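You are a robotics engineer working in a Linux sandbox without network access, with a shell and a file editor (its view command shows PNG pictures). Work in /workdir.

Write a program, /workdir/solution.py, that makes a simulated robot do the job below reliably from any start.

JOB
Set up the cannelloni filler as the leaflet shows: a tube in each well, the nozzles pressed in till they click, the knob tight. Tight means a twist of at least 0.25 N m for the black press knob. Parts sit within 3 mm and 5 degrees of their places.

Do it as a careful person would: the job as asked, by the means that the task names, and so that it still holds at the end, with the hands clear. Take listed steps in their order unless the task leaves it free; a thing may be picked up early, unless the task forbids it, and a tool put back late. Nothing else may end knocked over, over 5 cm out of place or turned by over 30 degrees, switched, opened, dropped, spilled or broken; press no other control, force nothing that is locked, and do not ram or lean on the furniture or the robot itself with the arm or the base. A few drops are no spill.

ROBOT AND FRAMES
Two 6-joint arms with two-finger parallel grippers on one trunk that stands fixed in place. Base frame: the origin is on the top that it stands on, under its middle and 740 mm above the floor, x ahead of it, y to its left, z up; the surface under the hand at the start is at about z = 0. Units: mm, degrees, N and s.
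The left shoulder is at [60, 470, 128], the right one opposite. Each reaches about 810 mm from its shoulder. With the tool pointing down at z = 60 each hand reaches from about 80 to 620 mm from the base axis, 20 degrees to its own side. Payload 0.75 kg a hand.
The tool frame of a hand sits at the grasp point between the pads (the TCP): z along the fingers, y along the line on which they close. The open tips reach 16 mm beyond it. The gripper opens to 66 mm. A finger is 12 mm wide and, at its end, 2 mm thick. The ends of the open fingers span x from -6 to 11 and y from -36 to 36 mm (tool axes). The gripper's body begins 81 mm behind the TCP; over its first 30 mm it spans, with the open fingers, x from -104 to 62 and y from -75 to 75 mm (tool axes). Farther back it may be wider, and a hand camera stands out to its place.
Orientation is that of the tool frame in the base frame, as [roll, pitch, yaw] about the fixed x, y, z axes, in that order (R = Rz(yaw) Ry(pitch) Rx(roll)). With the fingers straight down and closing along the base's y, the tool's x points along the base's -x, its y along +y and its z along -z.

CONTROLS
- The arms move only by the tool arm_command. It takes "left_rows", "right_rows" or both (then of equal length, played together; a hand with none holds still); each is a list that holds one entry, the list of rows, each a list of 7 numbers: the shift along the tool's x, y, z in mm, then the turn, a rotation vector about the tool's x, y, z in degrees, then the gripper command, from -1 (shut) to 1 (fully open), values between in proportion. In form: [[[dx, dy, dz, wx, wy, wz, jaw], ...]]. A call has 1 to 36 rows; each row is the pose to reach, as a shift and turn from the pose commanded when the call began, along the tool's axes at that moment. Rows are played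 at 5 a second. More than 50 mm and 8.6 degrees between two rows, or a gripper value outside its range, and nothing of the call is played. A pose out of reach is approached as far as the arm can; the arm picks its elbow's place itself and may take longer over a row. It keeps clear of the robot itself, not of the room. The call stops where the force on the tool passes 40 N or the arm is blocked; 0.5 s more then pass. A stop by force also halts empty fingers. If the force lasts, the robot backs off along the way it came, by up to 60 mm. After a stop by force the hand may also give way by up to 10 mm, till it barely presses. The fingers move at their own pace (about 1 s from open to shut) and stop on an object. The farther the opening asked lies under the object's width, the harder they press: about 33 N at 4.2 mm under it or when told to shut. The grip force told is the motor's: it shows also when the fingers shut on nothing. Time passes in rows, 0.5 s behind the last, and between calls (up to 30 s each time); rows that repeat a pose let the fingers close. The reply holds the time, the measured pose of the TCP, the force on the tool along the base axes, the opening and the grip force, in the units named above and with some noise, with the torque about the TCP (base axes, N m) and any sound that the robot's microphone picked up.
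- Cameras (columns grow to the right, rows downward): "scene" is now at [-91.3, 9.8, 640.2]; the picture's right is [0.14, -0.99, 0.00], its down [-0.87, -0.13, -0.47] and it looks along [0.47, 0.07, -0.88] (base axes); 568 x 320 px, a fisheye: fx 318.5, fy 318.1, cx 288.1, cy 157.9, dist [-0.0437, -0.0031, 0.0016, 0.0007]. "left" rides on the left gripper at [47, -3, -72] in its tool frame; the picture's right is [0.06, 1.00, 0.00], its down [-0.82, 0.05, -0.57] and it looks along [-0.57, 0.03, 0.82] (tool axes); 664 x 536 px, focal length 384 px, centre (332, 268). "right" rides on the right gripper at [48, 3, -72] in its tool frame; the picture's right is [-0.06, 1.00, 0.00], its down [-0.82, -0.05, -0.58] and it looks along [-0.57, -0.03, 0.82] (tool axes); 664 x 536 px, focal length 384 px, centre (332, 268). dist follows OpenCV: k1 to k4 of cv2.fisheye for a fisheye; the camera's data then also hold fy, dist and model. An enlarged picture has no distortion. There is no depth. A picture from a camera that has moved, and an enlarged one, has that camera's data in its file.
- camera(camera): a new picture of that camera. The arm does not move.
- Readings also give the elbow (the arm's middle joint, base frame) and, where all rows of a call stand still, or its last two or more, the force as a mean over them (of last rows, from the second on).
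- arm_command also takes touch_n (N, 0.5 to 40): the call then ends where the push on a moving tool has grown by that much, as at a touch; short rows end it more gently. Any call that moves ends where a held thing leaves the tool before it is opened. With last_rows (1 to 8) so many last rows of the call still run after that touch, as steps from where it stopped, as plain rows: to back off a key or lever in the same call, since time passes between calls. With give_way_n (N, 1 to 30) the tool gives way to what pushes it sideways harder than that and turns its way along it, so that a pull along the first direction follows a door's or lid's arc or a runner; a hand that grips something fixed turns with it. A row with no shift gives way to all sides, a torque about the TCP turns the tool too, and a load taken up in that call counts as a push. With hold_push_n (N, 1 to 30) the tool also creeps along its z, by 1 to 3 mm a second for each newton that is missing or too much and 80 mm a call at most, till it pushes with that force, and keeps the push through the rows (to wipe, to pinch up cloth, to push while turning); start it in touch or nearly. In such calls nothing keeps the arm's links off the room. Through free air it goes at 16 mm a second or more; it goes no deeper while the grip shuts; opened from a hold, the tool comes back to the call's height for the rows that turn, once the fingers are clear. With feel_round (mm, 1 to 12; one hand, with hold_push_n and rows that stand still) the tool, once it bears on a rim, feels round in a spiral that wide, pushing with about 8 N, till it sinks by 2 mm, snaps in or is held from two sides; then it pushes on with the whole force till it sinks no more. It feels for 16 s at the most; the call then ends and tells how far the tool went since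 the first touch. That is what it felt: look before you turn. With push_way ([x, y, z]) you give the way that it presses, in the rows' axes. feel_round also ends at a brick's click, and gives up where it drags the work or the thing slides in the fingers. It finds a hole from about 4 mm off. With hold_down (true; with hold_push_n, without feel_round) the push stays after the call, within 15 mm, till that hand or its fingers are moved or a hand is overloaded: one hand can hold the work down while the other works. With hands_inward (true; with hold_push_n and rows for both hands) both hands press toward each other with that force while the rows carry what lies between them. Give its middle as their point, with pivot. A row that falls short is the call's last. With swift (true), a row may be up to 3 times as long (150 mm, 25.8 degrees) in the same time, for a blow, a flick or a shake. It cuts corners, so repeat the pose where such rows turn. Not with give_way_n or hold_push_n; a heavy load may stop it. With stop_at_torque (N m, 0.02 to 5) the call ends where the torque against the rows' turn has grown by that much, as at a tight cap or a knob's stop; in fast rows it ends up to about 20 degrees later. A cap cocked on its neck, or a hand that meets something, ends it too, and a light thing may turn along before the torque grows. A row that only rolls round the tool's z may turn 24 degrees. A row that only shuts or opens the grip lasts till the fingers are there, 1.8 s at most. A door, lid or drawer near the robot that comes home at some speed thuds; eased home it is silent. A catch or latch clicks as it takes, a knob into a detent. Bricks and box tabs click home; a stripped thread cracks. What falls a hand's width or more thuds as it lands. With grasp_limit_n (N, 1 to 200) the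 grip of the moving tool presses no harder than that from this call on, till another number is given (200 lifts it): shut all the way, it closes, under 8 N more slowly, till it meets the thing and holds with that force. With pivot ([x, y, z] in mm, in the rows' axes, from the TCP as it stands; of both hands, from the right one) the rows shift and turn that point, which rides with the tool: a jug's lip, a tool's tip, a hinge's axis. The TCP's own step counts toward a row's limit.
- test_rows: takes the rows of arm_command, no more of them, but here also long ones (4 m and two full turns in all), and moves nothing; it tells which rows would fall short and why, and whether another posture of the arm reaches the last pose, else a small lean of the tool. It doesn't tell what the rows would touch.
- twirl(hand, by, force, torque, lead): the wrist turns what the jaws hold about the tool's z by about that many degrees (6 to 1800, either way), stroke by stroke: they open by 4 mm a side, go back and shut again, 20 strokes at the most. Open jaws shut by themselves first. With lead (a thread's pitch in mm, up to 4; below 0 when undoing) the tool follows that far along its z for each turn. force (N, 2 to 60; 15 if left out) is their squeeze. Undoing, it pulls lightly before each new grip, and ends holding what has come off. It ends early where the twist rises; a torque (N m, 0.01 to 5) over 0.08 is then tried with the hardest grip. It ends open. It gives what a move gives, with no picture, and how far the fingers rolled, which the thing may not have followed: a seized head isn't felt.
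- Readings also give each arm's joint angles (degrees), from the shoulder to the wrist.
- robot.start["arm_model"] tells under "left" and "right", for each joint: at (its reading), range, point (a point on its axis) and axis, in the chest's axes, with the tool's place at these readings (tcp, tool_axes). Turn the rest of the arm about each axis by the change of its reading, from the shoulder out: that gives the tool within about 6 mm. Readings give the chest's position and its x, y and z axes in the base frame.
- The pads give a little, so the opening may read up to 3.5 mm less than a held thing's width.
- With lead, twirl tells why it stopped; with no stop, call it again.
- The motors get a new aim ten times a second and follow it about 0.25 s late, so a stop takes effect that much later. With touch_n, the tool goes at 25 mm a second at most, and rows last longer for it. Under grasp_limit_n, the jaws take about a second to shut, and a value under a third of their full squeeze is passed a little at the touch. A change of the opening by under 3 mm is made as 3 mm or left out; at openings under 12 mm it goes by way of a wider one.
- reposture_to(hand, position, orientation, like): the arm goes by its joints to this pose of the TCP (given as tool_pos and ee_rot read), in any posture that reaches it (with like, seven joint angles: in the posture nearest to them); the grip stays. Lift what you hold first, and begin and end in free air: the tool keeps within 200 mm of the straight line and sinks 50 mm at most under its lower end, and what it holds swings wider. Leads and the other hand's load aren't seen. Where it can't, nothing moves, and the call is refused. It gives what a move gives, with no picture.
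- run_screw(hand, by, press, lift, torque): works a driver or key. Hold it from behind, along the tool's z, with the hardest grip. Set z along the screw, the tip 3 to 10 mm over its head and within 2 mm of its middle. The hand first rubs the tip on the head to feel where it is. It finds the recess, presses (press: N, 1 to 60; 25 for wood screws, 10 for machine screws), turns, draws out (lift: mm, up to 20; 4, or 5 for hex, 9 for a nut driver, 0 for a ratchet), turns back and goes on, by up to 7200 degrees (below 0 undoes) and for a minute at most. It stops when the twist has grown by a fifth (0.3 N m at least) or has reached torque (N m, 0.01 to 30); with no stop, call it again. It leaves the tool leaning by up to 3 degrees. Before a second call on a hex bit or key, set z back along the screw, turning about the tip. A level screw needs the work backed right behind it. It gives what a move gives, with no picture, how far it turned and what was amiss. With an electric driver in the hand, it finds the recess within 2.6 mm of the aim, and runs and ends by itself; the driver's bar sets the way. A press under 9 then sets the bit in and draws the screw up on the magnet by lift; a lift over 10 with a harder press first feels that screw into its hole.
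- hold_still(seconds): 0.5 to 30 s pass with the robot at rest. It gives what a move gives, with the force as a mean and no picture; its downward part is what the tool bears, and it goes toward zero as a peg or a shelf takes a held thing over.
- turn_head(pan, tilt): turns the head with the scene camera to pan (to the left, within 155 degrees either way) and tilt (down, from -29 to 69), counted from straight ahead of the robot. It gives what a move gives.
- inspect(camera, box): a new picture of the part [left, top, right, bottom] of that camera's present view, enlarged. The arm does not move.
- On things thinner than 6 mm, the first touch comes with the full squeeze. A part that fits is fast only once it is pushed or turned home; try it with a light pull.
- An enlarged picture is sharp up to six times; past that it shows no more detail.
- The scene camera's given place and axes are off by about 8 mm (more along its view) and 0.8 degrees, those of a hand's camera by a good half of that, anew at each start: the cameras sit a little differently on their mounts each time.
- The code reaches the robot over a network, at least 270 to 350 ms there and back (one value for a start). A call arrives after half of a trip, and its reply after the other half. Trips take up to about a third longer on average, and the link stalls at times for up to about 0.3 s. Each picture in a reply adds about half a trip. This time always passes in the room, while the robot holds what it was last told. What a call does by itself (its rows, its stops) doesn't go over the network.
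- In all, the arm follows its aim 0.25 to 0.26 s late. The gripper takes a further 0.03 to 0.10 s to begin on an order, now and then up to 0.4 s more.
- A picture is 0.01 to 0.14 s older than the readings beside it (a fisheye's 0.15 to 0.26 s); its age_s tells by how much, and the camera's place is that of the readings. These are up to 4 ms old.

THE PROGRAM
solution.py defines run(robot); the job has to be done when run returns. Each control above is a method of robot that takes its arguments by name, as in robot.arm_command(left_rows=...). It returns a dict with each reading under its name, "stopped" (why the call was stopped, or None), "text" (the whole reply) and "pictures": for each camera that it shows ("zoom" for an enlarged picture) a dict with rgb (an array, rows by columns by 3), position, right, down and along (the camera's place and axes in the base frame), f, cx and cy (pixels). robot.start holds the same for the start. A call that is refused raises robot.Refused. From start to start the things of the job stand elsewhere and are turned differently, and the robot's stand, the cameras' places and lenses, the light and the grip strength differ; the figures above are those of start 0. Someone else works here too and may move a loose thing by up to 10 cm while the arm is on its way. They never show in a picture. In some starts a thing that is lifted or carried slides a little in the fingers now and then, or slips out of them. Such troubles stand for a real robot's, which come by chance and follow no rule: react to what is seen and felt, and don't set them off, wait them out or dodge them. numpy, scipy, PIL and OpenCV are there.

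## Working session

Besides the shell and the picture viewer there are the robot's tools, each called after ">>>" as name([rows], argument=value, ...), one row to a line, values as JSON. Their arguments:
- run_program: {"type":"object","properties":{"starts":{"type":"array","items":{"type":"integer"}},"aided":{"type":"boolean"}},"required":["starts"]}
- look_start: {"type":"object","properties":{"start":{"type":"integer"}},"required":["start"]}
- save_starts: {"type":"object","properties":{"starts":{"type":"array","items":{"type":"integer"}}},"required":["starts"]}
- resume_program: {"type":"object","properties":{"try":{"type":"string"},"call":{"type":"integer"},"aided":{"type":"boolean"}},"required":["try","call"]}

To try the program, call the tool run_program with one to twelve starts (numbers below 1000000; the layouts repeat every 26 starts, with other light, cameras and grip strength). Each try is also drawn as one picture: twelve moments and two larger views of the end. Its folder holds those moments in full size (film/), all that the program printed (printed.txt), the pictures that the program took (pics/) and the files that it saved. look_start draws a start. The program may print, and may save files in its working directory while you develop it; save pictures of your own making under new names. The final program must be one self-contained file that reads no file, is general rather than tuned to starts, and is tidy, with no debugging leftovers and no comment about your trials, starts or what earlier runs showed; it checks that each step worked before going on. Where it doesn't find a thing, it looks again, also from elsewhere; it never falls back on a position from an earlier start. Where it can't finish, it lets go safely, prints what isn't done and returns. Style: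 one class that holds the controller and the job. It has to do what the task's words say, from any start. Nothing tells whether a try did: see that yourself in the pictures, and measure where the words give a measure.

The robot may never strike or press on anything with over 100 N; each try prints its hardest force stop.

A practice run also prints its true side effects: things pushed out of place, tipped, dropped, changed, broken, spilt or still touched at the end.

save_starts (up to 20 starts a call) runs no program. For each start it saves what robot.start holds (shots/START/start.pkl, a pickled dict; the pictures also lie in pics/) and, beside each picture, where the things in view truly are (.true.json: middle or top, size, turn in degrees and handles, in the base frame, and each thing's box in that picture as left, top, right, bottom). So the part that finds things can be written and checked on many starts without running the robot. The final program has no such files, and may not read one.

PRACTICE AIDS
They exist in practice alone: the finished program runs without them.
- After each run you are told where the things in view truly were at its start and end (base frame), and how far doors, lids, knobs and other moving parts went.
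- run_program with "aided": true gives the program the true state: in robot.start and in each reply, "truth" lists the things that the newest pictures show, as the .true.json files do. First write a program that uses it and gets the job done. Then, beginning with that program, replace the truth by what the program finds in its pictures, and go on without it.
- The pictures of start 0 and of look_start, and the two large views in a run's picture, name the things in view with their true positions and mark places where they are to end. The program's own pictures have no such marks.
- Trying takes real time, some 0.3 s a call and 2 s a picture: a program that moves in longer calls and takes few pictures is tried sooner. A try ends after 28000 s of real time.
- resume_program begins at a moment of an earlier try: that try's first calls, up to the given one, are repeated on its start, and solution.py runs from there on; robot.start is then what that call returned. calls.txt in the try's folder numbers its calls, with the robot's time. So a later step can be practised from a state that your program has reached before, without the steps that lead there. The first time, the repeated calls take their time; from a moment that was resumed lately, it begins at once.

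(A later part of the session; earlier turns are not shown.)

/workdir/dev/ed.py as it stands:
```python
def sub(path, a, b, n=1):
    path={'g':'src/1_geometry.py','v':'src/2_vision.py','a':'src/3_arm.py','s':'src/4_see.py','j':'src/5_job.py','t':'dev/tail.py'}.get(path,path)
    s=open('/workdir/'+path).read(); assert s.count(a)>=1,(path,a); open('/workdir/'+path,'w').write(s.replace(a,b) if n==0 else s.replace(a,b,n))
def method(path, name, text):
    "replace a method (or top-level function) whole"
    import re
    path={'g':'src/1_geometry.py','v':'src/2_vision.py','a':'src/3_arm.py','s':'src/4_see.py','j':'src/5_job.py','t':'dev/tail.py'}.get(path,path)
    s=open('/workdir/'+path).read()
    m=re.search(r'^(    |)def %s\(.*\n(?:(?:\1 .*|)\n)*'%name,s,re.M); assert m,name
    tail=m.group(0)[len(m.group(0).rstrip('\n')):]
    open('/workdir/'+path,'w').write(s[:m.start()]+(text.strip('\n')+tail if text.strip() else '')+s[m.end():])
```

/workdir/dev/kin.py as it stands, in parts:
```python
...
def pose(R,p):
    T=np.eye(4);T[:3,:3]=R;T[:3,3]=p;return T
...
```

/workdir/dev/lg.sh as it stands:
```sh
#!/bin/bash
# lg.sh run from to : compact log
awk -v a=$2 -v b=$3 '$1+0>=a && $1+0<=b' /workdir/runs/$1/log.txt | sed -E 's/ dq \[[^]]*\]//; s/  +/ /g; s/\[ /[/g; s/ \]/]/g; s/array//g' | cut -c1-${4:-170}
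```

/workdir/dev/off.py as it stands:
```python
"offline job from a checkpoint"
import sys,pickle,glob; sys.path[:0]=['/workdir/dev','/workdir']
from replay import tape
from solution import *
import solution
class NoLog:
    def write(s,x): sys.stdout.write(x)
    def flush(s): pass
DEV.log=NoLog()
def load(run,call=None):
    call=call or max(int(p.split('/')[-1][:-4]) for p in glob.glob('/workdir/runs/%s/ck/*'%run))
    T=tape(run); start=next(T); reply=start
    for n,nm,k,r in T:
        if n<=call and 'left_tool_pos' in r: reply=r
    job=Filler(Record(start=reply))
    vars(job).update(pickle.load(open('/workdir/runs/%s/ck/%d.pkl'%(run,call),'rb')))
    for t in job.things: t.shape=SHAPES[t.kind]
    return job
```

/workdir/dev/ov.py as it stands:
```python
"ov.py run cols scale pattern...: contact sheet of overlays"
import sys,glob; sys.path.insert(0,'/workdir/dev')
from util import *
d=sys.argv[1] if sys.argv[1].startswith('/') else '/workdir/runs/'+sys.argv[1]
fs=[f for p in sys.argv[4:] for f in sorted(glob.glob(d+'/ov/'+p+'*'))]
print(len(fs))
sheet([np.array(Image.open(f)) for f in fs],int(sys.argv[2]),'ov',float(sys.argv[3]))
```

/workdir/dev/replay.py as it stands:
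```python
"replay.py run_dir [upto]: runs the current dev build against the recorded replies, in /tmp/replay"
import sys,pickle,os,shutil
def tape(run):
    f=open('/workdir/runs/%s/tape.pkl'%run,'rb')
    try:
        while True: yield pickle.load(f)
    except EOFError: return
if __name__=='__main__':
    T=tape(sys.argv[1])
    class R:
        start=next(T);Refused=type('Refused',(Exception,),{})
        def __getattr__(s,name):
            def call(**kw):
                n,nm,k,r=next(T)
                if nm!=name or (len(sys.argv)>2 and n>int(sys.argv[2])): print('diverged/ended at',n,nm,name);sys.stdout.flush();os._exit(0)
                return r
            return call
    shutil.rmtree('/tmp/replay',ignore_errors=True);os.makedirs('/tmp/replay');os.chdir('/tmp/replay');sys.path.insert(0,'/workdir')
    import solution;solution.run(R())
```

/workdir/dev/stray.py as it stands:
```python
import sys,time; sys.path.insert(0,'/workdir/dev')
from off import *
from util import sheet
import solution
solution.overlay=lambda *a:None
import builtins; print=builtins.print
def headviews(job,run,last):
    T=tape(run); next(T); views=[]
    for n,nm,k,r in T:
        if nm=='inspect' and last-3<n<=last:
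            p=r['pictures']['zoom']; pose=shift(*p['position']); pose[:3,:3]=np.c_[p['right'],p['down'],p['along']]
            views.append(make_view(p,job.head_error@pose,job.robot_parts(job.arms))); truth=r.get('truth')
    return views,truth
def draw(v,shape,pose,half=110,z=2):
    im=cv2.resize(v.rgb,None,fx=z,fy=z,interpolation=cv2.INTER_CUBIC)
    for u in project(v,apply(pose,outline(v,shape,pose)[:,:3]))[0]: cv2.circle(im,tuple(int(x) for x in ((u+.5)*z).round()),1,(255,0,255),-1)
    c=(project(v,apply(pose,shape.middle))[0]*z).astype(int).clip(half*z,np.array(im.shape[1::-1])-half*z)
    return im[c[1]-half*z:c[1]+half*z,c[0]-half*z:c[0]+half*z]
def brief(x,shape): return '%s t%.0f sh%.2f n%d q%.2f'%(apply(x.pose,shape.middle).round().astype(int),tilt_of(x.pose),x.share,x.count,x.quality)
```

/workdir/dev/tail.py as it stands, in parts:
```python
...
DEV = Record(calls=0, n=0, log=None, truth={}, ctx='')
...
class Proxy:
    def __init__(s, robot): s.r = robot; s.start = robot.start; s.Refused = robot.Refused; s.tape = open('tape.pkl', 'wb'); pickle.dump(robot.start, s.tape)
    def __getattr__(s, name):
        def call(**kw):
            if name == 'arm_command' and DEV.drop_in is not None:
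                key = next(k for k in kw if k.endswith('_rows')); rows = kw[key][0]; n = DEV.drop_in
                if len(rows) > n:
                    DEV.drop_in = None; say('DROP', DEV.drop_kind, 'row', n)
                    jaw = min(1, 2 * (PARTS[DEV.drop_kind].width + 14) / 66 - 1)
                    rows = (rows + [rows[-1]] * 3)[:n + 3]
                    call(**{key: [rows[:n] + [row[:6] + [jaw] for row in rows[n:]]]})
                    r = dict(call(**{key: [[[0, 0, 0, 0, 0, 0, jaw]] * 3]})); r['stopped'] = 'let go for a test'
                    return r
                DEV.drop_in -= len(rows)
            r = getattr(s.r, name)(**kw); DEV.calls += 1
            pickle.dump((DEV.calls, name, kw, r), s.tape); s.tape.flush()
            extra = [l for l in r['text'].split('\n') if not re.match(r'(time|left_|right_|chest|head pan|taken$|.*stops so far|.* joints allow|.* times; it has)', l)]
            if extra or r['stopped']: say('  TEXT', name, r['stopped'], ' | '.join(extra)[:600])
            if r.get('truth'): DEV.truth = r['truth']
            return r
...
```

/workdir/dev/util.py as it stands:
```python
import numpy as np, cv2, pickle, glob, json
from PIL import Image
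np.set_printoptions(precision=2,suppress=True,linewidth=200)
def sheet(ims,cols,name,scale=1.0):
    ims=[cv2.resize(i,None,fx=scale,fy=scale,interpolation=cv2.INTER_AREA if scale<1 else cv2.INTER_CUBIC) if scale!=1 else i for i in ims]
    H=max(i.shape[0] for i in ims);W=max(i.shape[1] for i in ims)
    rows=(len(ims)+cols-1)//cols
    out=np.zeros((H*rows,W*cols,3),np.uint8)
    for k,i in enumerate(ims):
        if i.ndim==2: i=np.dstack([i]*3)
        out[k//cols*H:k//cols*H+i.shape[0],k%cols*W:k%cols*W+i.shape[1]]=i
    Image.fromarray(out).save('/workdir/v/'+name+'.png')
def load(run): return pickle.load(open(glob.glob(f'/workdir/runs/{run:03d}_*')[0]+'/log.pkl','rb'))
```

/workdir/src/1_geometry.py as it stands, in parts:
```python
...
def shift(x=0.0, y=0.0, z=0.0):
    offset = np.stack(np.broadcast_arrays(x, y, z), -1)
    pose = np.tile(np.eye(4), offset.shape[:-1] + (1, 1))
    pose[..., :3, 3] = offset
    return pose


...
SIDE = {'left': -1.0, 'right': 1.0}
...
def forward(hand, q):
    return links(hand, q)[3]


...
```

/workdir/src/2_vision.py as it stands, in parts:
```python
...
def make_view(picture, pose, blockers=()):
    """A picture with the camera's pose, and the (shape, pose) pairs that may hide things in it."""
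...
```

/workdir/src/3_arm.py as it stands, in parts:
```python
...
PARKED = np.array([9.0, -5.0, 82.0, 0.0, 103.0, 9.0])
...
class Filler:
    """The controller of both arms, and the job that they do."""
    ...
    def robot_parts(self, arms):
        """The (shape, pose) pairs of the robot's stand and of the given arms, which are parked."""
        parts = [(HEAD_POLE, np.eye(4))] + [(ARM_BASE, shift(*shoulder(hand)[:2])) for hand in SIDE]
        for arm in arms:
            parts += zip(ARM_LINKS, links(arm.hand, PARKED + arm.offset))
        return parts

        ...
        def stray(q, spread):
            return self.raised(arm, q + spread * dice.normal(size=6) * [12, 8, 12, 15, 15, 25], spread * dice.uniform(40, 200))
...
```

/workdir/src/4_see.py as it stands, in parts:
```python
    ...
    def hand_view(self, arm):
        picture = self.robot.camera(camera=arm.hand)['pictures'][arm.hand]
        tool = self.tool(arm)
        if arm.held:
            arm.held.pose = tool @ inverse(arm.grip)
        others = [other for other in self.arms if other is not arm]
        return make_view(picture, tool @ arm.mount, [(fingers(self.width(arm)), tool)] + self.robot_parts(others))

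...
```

>>> run_program(starts=[26,29,30,31,36,37], aided=true)

```text
start 26: the program ran to its end; ended at 1762 s after 679 calls; force stops 0; side effects: none; picture: runs/024_start26/film.png
truly, at the start (base frame, mm): cannelloni tube middle [188.0, 134.0, 45.0], turned 156.0 degrees; cannelloni tube middle [390.0, 163.0, 45.0], turned -98.0 degrees; cannelloni tube middle [125.0, 296.0, 45.0], turned -52.0 degrees; cannelloni tube middle [294.0, 418.0, 45.0], turned -144.0 degrees; cannelloni tube middle [296.0, 527.0, 45.0], turned 85.0 degrees; cannelloni tube middle [188.0, 242.0, 45.0], turned 108.0 degrees; black spacer sleeve middle [163.0, -34.0, 48.0], turned 61.0 degrees; white nozzle disc middle [412.0, 295.0, 15.0], turned -95.0 degrees; clear barrel middle [286.0, -401.0, 28.0], turned 29.0 degrees; blue piston middle [435.0, -215.0, 20.0], turned -89.0 degrees; red nozzle middle [108.0, -78.0, 10.0], turned 87.0 degrees; red nozzle middle [486.0, -81.0, 10.0], turned -120.0 degrees; red nozzle middle [483.0, -431.0, 10.0], turned 107.0 degrees; red nozzle middle [554.0, -361.0, 10.0], turned -42.0 degrees; red nozzle middle [303.0, -271.0, 10.0], turned -156.0 degrees; red nozzle middle [181.0, -185.0, 10.0], turned -56.0 degrees
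truly, at the end (base frame, mm): cannelloni tube middle [281.0, -16.0, 59.0], turned -131.0 degrees; cannelloni tube middle [281.0, 34.0, 59.0], turned 84.0 degrees; cannelloni tube middle [325.0, -41.0, 59.0], turned -17.0 degrees; white nozzle disc middle [325.0, 10.0, 125.0], turned 149.0 degrees; clear barrel middle [324.0, 11.0, 145.0], turned -80.0 degrees; blue piston middle [324.0, 11.0, 160.0], turned -124.0 degrees; red nozzle middle [281.0, -14.0, 111.0], turned -151.0 degrees; red nozzle middle [282.0, 36.0, 111.0], turned 155.0 degrees; red nozzle middle [368.0, -16.0, 111.0], turned -75.0 degrees; red nozzle middle [324.0, -40.0, 111.0], turned -64.0 degrees; red nozzle middle [368.0, 34.0, 111.0], turned 43.0 degrees; black press knob middle [325.0, 11.0, 189.0], turned 133.0 degrees; nozzle block middle [265.0, -190.0, 17.0], turned -90.0 degrees
[47] Setback: the left arm was stopped: let go for a test.
[63] Setback: the left arm was stopped: let go for a test.
[202] Setback: the left arm was stopped: let go for a test.
[210] Setback: the sleeve is not where it was.
[216] Setback: the sleeve is not where it was.
[259] Setback: the sleeve is not where it was.
[267] Setback: the sleeve is not where it was.
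[460] Setback: the right arm was stopped: let go for a test.
[523] Setback: the right arm was stopped: let go for a test.
[679] The filler is set up.
[679] placed 17 cpu 316 wall 2752

start 29: the program ran to its end; ended at 1520 s after 574 calls; force stops 0; side effects: none; picture: runs/024_start29/film.png
truly, at the start (base frame, mm): cannelloni tube middle [297.0, 183.0, 45.0], turned -29.0 degrees; cannelloni tube middle [487.0, 285.0, 45.0], turned 92.0 degrees; cannelloni tube middle [153.0, 366.0, 45.0], turned -111.0 degrees; cannelloni tube middle [208.0, 269.0, 45.0], turned -135.0 degrees; cannelloni tube middle [375.0, 354.0, 45.0], turned 83.0 degrees; cannelloni tube middle [191.0, 48.0, 45.0], turned 81.0 degrees; black spacer sleeve middle [227.0, 189.0, 48.0], turned -63.0 degrees; white nozzle disc middle [425.0, 149.0, 15.0], turned -85.0 degrees; clear barrel middle [270.0, -490.0, 28.0], turned -70.0 degrees; blue piston middle [408.0, -282.0, 20.0], turned -89.0 degrees; red nozzle middle [142.0, -204.0, 10.0], turned 167.0 degrees; red nozzle middle [515.0, -459.0, 10.0], turned 50.0 degrees; red nozzle middle [162.0, -286.0, 10.0], turned 167.0 degrees; red nozzle middle [477.0, 12.0, 10.0], turned 43.0 degrees; red nozzle middle [295.0, 67.0, 10.0], turned 83.0 degrees; red nozzle middle [542.0, -342.0, 10.0], turned -85.0 degrees
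truly, at the end (base frame, mm): cannelloni tube middle [325.0, -141.0, 59.0], turned 3.0 degrees; cannelloni tube middle [281.0, -116.0, 59.0], turned 12.0 degrees; cannelloni tube middle [281.0, -65.0, 59.0], turned 8.0 degrees; cannelloni tube middle [370.0, -66.0, 59.0], turned -82.0 degrees; cannelloni tube middle [325.0, -40.0, 59.0], turned 88.0 degrees; black spacer sleeve middle [326.0, -89.0, 62.0], turned 34.0 degrees; white nozzle disc middle [326.0, -90.0, 125.0], turned -150.0 degrees; clear barrel middle [270.0, -490.0, 28.0], turned -70.0 degrees; blue piston middle [408.0, -282.0, 20.0], turned -89.0 degrees; red nozzle middle [369.0, -115.0, 112.0], turned -126.0 degrees; red nozzle middle [326.0, -140.0, 111.0], turned -65.0 degrees; red nozzle middle [347.0, -153.0, 132.0], turned -42.0 degrees; red nozzle middle [282.0, -65.0, 111.0], turned 129.0 degrees; red nozzle middle [282.0, -115.0, 111.0], turned -139.0 degrees; red nozzle middle [326.0, -40.0, 111.0], turned -2.0 degrees; black press knob middle [451.0, -458.0, 10.0], turned 0.0 degrees
[46] Setback: the right arm was stopped: let go for a test.
[85] Setback: the left arm was stopped: let go for a test.
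[206] Setback: the right arm was stopped: let go for a test.
[256] Setback: the sleeve is not where it was.
[266] Setback: the sleeve is not where it was.
[272] Setback: the sleeve is not where it was.
[318] Setback: the left arm was stopped: let go for a test.
[354] Setback: the right arm was stopped: let go for a test.
[388] Setback: the right arm was stopped: let go for a test.
[440] Setback: the left arm was stopped: let go for a test.
[508] Setback: something is in the way of the fingers.
[552] Setback: the nozzle is not where it was.
[558] Setback: the nozzle is not where it was.
[564] Setback: the nozzle is not where it was.
[568] Setback: no way to take a nozzle.
[571] Setback: no way to take a nozzle.
[574] Setback: no way to take a nozzle.
[574] Not done: 1 nozzle, 1 barrel, 1 piston, 1 knob, tightening.
[574] placed 13 cpu 371 wall 2011

start 30: the program ran to its end; ended at 1014 s after 427 calls; force stops 0; side effects: none; picture: runs/024_start30/film.png
truly, at the start (base frame, mm): cannelloni tube middle [128.0, 173.0, 45.0], turned -30.0 degrees; cannelloni tube middle [397.0, 416.0, 45.0], turned 9.0 degrees; cannelloni tube middle [191.0, 478.0, 45.0], turned 31.0 degrees; cannelloni tube middle [215.0, 388.0, 45.0], turned 91.0 degrees; cannelloni tube middle [447.0, 135.0, 45.0], turned 174.0 degrees; cannelloni tube middle [194.0, 229.0, 45.0], turned -132.0 degrees; black spacer sleeve middle [265.0, 400.0, 48.0], turned -96.0 degrees; white nozzle disc middle [445.0, 245.0, 15.0], turned -90.0 degrees; clear barrel middle [295.0, -464.0, 28.0], turned -41.0 degrees; blue piston middle [431.0, -262.0, 20.0], turned -74.0 degrees; red nozzle middle [177.0, 130.0, 10.0], turned -107.0 degrees; red nozzle middle [135.0, -184.0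, 10.0], turned -95.0 degrees; red nozzle middle [386.0, -126.0, 10.0], turned -98.0 degrees; red nozzle middle [157.0, -107.0, 10.0], turned -55.0 degrees; red nozzle middle [459.0, 51.0, 10.0], turned 149.0 degrees; red nozzle middle [500.0, -57.0, 10.0], turned 98.0 degrees
truly, at the end (base frame, mm): cannelloni tube middle [325.0, 60.0, 59.0], turned -11.0 degrees; cannelloni tube middle [281.0, -16.0, 59.0], turned 177.0 degrees; cannelloni tube middle [282.0, 36.0, 59.0], turned -142.0 degrees; cannelloni tube middle [324.0, -40.0, 59.0], turned 51.0 degrees; white nozzle disc middle [325.0, 10.0, 125.0], turned -90.0 degrees; clear barrel middle [295.0, -464.0, 28.0], turned -41.0 degrees; blue piston middle [431.0, -262.0, 20.0], turned -74.0 degrees; red nozzle middle [325.0, 60.0, 111.0], turned 62.0 degrees; red nozzle middle [368.0, 35.0, 111.0], turned 56.0 degrees; red nozzle middle [156.0, 92.0, 22.0], turned 6.0 degrees; red nozzle middle [175.0, -69.0, 22.0], turned 19.0 degrees; red nozzle middle [324.0, -40.0, 111.0], turned -85.0 degrees; red nozzle middle [368.0, -15.0, 111.0], turned -49.0 degrees; black press knob middle [541.0, -417.0, 10.0], turned 92.0 degrees; nozzle block middle [265.0, -190.0, 17.0], turned -90.0 degrees
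[101] Setback: the right arm was stopped: let go for a test.
[141] Setback: the left arm was stopped: let go for a test.
[218] Setback: the left arm was stopped: let go for a test.
[362] Setback: the left arm was stopped: let go for a test.
[396] Setback: the left arm was stopped: let go for a test.
[403] Setback: the nozzle is not where it was.
[409] Setback: no way to take a nozzle.
[412] Setback: no way to take a nozzle.
[415] Setback: no way to take a nozzle.
[418] Setback: no way to take a nozzle.
[421] Setback: no way to take a nozzle.
[424] Setback: no way to take a nozzle.
[427] Setback: no way to take a nozzle.
[427] Not done: 2 nozzle, 1 barrel, 1 piston, 1 knob, tightening.
[427] placed 12 cpu 190 wall 1325

start 31: the program ran to its end; ended at 1147 s after 487 calls; force stops 0; side effects: none; picture: runs/024_start31/film.png
truly, at the start (base frame, mm): cannelloni tube middle [308.0, 113.0, 45.0], turned 180.0 degrees; cannelloni tube middle [166.0, 31.0, 45.0], turned -140.0 degrees; cannelloni tube middle [177.0, -53.0, 45.0], turned -126.0 degrees; cannelloni tube middle [216.0, 121.0, 45.0], turned -170.0 degrees; cannelloni tube middle [402.0, 308.0, 45.0], turned 1.0 degrees; cannelloni tube middle [144.0, 161.0, 45.0], turned -41.0 degrees; black spacer sleeve middle [502.0, 308.0, 48.0], turned 63.0 degrees; white nozzle disc middle [421.0, 172.0, 15.0], turned -92.0 degrees; clear barrel middle [430.0, -573.0, 28.0], turned 74.0 degrees; blue piston middle [412.0, -295.0, 20.0], turned -66.0 degrees; red nozzle middle [79.0, -320.0, 10.0], turned 126.0 degrees; red nozzle middle [93.0, -260.0, 10.0], turned -129.0 degrees; red nozzle middle [172.0, -153.0, 10.0], turned -35.0 degrees; red nozzle middle [387.0, 38.0, 10.0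], turned -13.0 degrees; red nozzle middle [145.0, -317.0, 10.0], turned 100.0 degrees; red nozzle middle [154.0, -229.0, 10.0], turned 148.0 degrees
truly, at the end (base frame, mm): cannelloni tube middle [282.0, -115.0, 59.0], turned -90.0 degrees; cannelloni tube middle [326.0, -139.0, 59.0], turned -153.0 degrees; cannelloni tube middle [281.0, -65.0, 59.0], turned -131.0 degrees; cannelloni tube middle [369.0, -66.0, 59.0], turned -138.0 degrees; cannelloni tube middle [326.0, -41.0, 59.0], turned 24.0 degrees; black spacer sleeve middle [326.0, -91.0, 62.0], turned 104.0 degrees; white nozzle disc middle [325.0, -90.0, 125.0], turned 149.0 degrees; clear barrel middle [430.0, -573.0, 28.0], turned 74.0 degrees; blue piston middle [412.0, -295.0, 20.0], turned -66.0 degrees; red nozzle middle [281.0, -114.0, 111.0], turned -114.0 degrees; red nozzle middle [-52.0, -46.0, 10.0], turned 21.0 degrees; red nozzle middle [369.0, -66.0, 111.0], turned 67.0 degrees; red nozzle middle [324.0, -140.0, 111.0], turned -84.0 degrees; red nozzle middle [326.0, -40.0, 111.0], turned 140.0 degrees; red nozzle middle [368.0, -116.0, 111.0], turned 84.0 degrees; black press knob middle [468.0, -440.0, 10.0], turned -48.0 degrees
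[233] Setback: the left arm was stopped: let go for a test.
[330] Setback: the right arm was stopped: let go for a test.
[369] Setback: the left arm was stopped: let go for a test.
[468] Setback: no way to take a nozzle.
[472] Setback: no way to take a nozzle.
[475] Setback: no way to take a nozzle.
[478] Setback: no way to take a nozzle.
[481] Setback: no way to take a nozzle.
[484] Setback: no way to take a nozzle.
[487] Setback: no way to take a nozzle.
[487] Not done: 1 nozzle, 1 barrel, 1 piston, 1 knob, tightening.
[487] placed 13 cpu 130 wall 1415

start 36: the program ran to its end; ended at 1221 s after 471 calls; force stops 0; side effects: none; picture: runs/024_start36/film.png
truly, at the start (base frame, mm): cannelloni tube middle [250.0, 121.0, 45.0], turned 70.0 degrees; cannelloni tube middle [408.0, 51.0, 45.0], turned -21.0 degrees; cannelloni tube middle [387.0, 353.0, 45.0], turned 83.0 degrees; cannelloni tube middle [258.0, 182.0, 45.0], turned 24.0 degrees; cannelloni tube middle [449.0, -20.0, 45.0], turned 12.0 degrees; cannelloni tube middle [110.0, 86.0, 45.0], turned 10.0 degrees; black spacer sleeve middle [167.0, -179.0, 48.0], turned 132.0 degrees; white nozzle disc middle [416.0, 210.0, 15.0], turned 15.0 degrees; clear barrel middle [236.0, -539.0, 28.0], turned 89.0 degrees; blue piston middle [446.0, -273.0, 20.0], turned -96.0 degrees; red nozzle middle [301.0, -409.0, 10.0], turned -47.0 degrees; red nozzle middle [271.0, 33.0, 10.0], turned -9.0 degrees; red nozzle middle [16.0, -249.0, 10.0], turned -111.0 degrees; red nozzle middle [147.0, -251.0, 10.0], turned 140.0 degrees; red nozzle middle [334.0, -254.0, 10.0], turned 114.0 degrees; red nozzle middle [112.0, -128.0, 10.0], turned 171.0 degrees
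truly, at the end (base frame, mm): cannelloni tube middle [282.0, -116.0, 59.0], turned -159.0 degrees; cannelloni tube middle [325.0, -39.0, 59.0], turned -70.0 degrees; cannelloni tube middle [283.0, -66.0, 59.0], turned 48.0 degrees; cannelloni tube middle [369.0, -65.0, 59.0], turned 64.0 degrees; white nozzle disc middle [325.0, -90.0, 125.0], turned -91.0 degrees; clear barrel middle [236.0, -539.0, 28.0], turned 89.0 degrees; blue piston middle [446.0, -273.0, 20.0], turned -96.0 degrees; red nozzle middle [282.0, -115.0, 111.0], turned -144.0 degrees; red nozzle middle [326.0, -40.0, 111.0], turned 93.0 degrees; red nozzle middle [325.0, -140.0, 111.0], turned -70.0 degrees; red nozzle middle [267.0, -209.0, 10.0], turned 80.0 degrees; red nozzle middle [282.0, -65.0, 111.0], turned -171.0 degrees; red nozzle middle [368.0, -116.0, 111.0], turned -30.0 degrees; black press knob middle [519.0, -454.0, 10.0], turned -27.0 degrees; nozzle block middle [265.0, -290.0, 17.0], turned -90.0 degrees; filler foot middle [325.0, -90.0, 99.0], turned -90.0 degrees
[83] Setback: the left arm was stopped: let go for a test.
[90] Setback: the tube is not where it was.
[98] Setback: something is in the way of the fingers.
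[168] Setback: the right arm was stopped: let go for a test.
[205] Setback: the right arm was stopped: let go for a test.
[227] Setback: the sleeve is not where it was.
[307] Setback: the right arm was stopped: let go for a test.
[345] Setback: the right arm was stopped: let go for a test.
[382] Setback: the right arm was stopped: let go for a test.
[452] Setback: no way to take a nozzle.
[456] Setback: no way to take a nozzle.
[459] Setback: no way to take a nozzle.
[462] Setback: no way to take a nozzle.
[465] Setback: no way to take a nozzle.
[468] Setback: no way to take a nozzle.
[471] Setback: no way to take a nozzle.
[471] Not done: 1 nozzle, 1 barrel, 1 piston, 1 knob, tightening.
[471] placed 13 cpu 290 wall 1655

start 37: the program ran to its end; ended at 1602 s after 752 calls; force stops 0; side effects: none; picture: runs/024_start37/film.png
truly, at the start (base frame, mm): cannelloni tube middle [395.0, 92.0, 45.0], turned 134.0 degrees; cannelloni tube middle [248.0, 336.0, 45.0], turned -177.0 degrees; cannelloni tube middle [84.0, 318.0, 45.0], turned -72.0 degrees; cannelloni tube middle [335.0, 344.0, 45.0], turned -42.0 degrees; cannelloni tube middle [262.0, 159.0, 45.0], turned -154.0 degrees; cannelloni tube middle [71.0, 165.0, 45.0], turned 177.0 degrees; black spacer sleeve middle [128.0, 194.0, 48.0], turned -10.0 degrees; white nozzle disc middle [458.0, 248.0, 15.0], turned -2.0 degrees; clear barrel middle [242.0, -520.0, 28.0], turned 111.0 degrees; blue piston middle [406.0, -271.0, 20.0], turned -97.0 degrees; red nozzle middle [360.0, -488.0, 10.0], turned -173.0 degrees; red nozzle middle [467.0, -112.0, 10.0], turned -52.0 degrees; red nozzle middle [95.0, -285.0, 10.0], turned 81.0 degrees; red nozzle middle [135.0, -47.0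, 10.0], turned 155.0 degrees; red nozzle middle [420.0, -557.0, 10.0], turned -115.0 degrees; red nozzle middle [574.0, -361.0, 10.0], turned -32.0 degrees
truly, at the end (base frame, mm): cannelloni tube middle [281.0, -116.0, 59.0], turned -69.0 degrees; cannelloni tube middle [326.0, -41.0, 59.0], turned 61.0 degrees; cannelloni tube middle [283.0, -65.0, 59.0], turned -124.0 degrees; white nozzle disc middle [325.0, -90.0, 125.0], turned -90.0 degrees; clear barrel middle [325.0, -89.0, 145.0], turned 2.0 degrees; blue piston middle [325.0, -90.0, 160.0], turned -117.0 degrees; red nozzle middle [282.0, -65.0, 111.0], turned 155.0 degrees; red nozzle middle [282.0, -115.0, 111.0], turned -144.0 degrees; black press knob middle [325.0, -90.0, 197.0], turned 6.0 degrees; nozzle block middle [265.0, -290.0, 17.0], turned -90.0 degrees; filler foot middle [325.0, -90.0, 99.0], turned -90.0 degrees
[304] Setback: the rows must be a list of 1 to 36 entries.
[325] Setback: the left arm was stopped: let go for a test.
[381] Setback: the left arm was stopped: let go for a test.
[499] Setback: the right arm was stopped: let go for a test.
[523] Setback: the knob is not in its place.
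[546] Setback: the knob is not in its place.
[577] Setback: the knob is not in its place.
[599] Setback: the knob is not in its place.
[630] Setback: the knob is not in its place.
[656] Setback: the knob is not in its place.
[688] Setback: the knob is not in its place.
[713] Setback: the knob is not in its place.
[749] Setback: the knob is not in its place.
[751] Not done: 1 knob, tightening.
[751] placed 16 cpu 109 wall 2185
```

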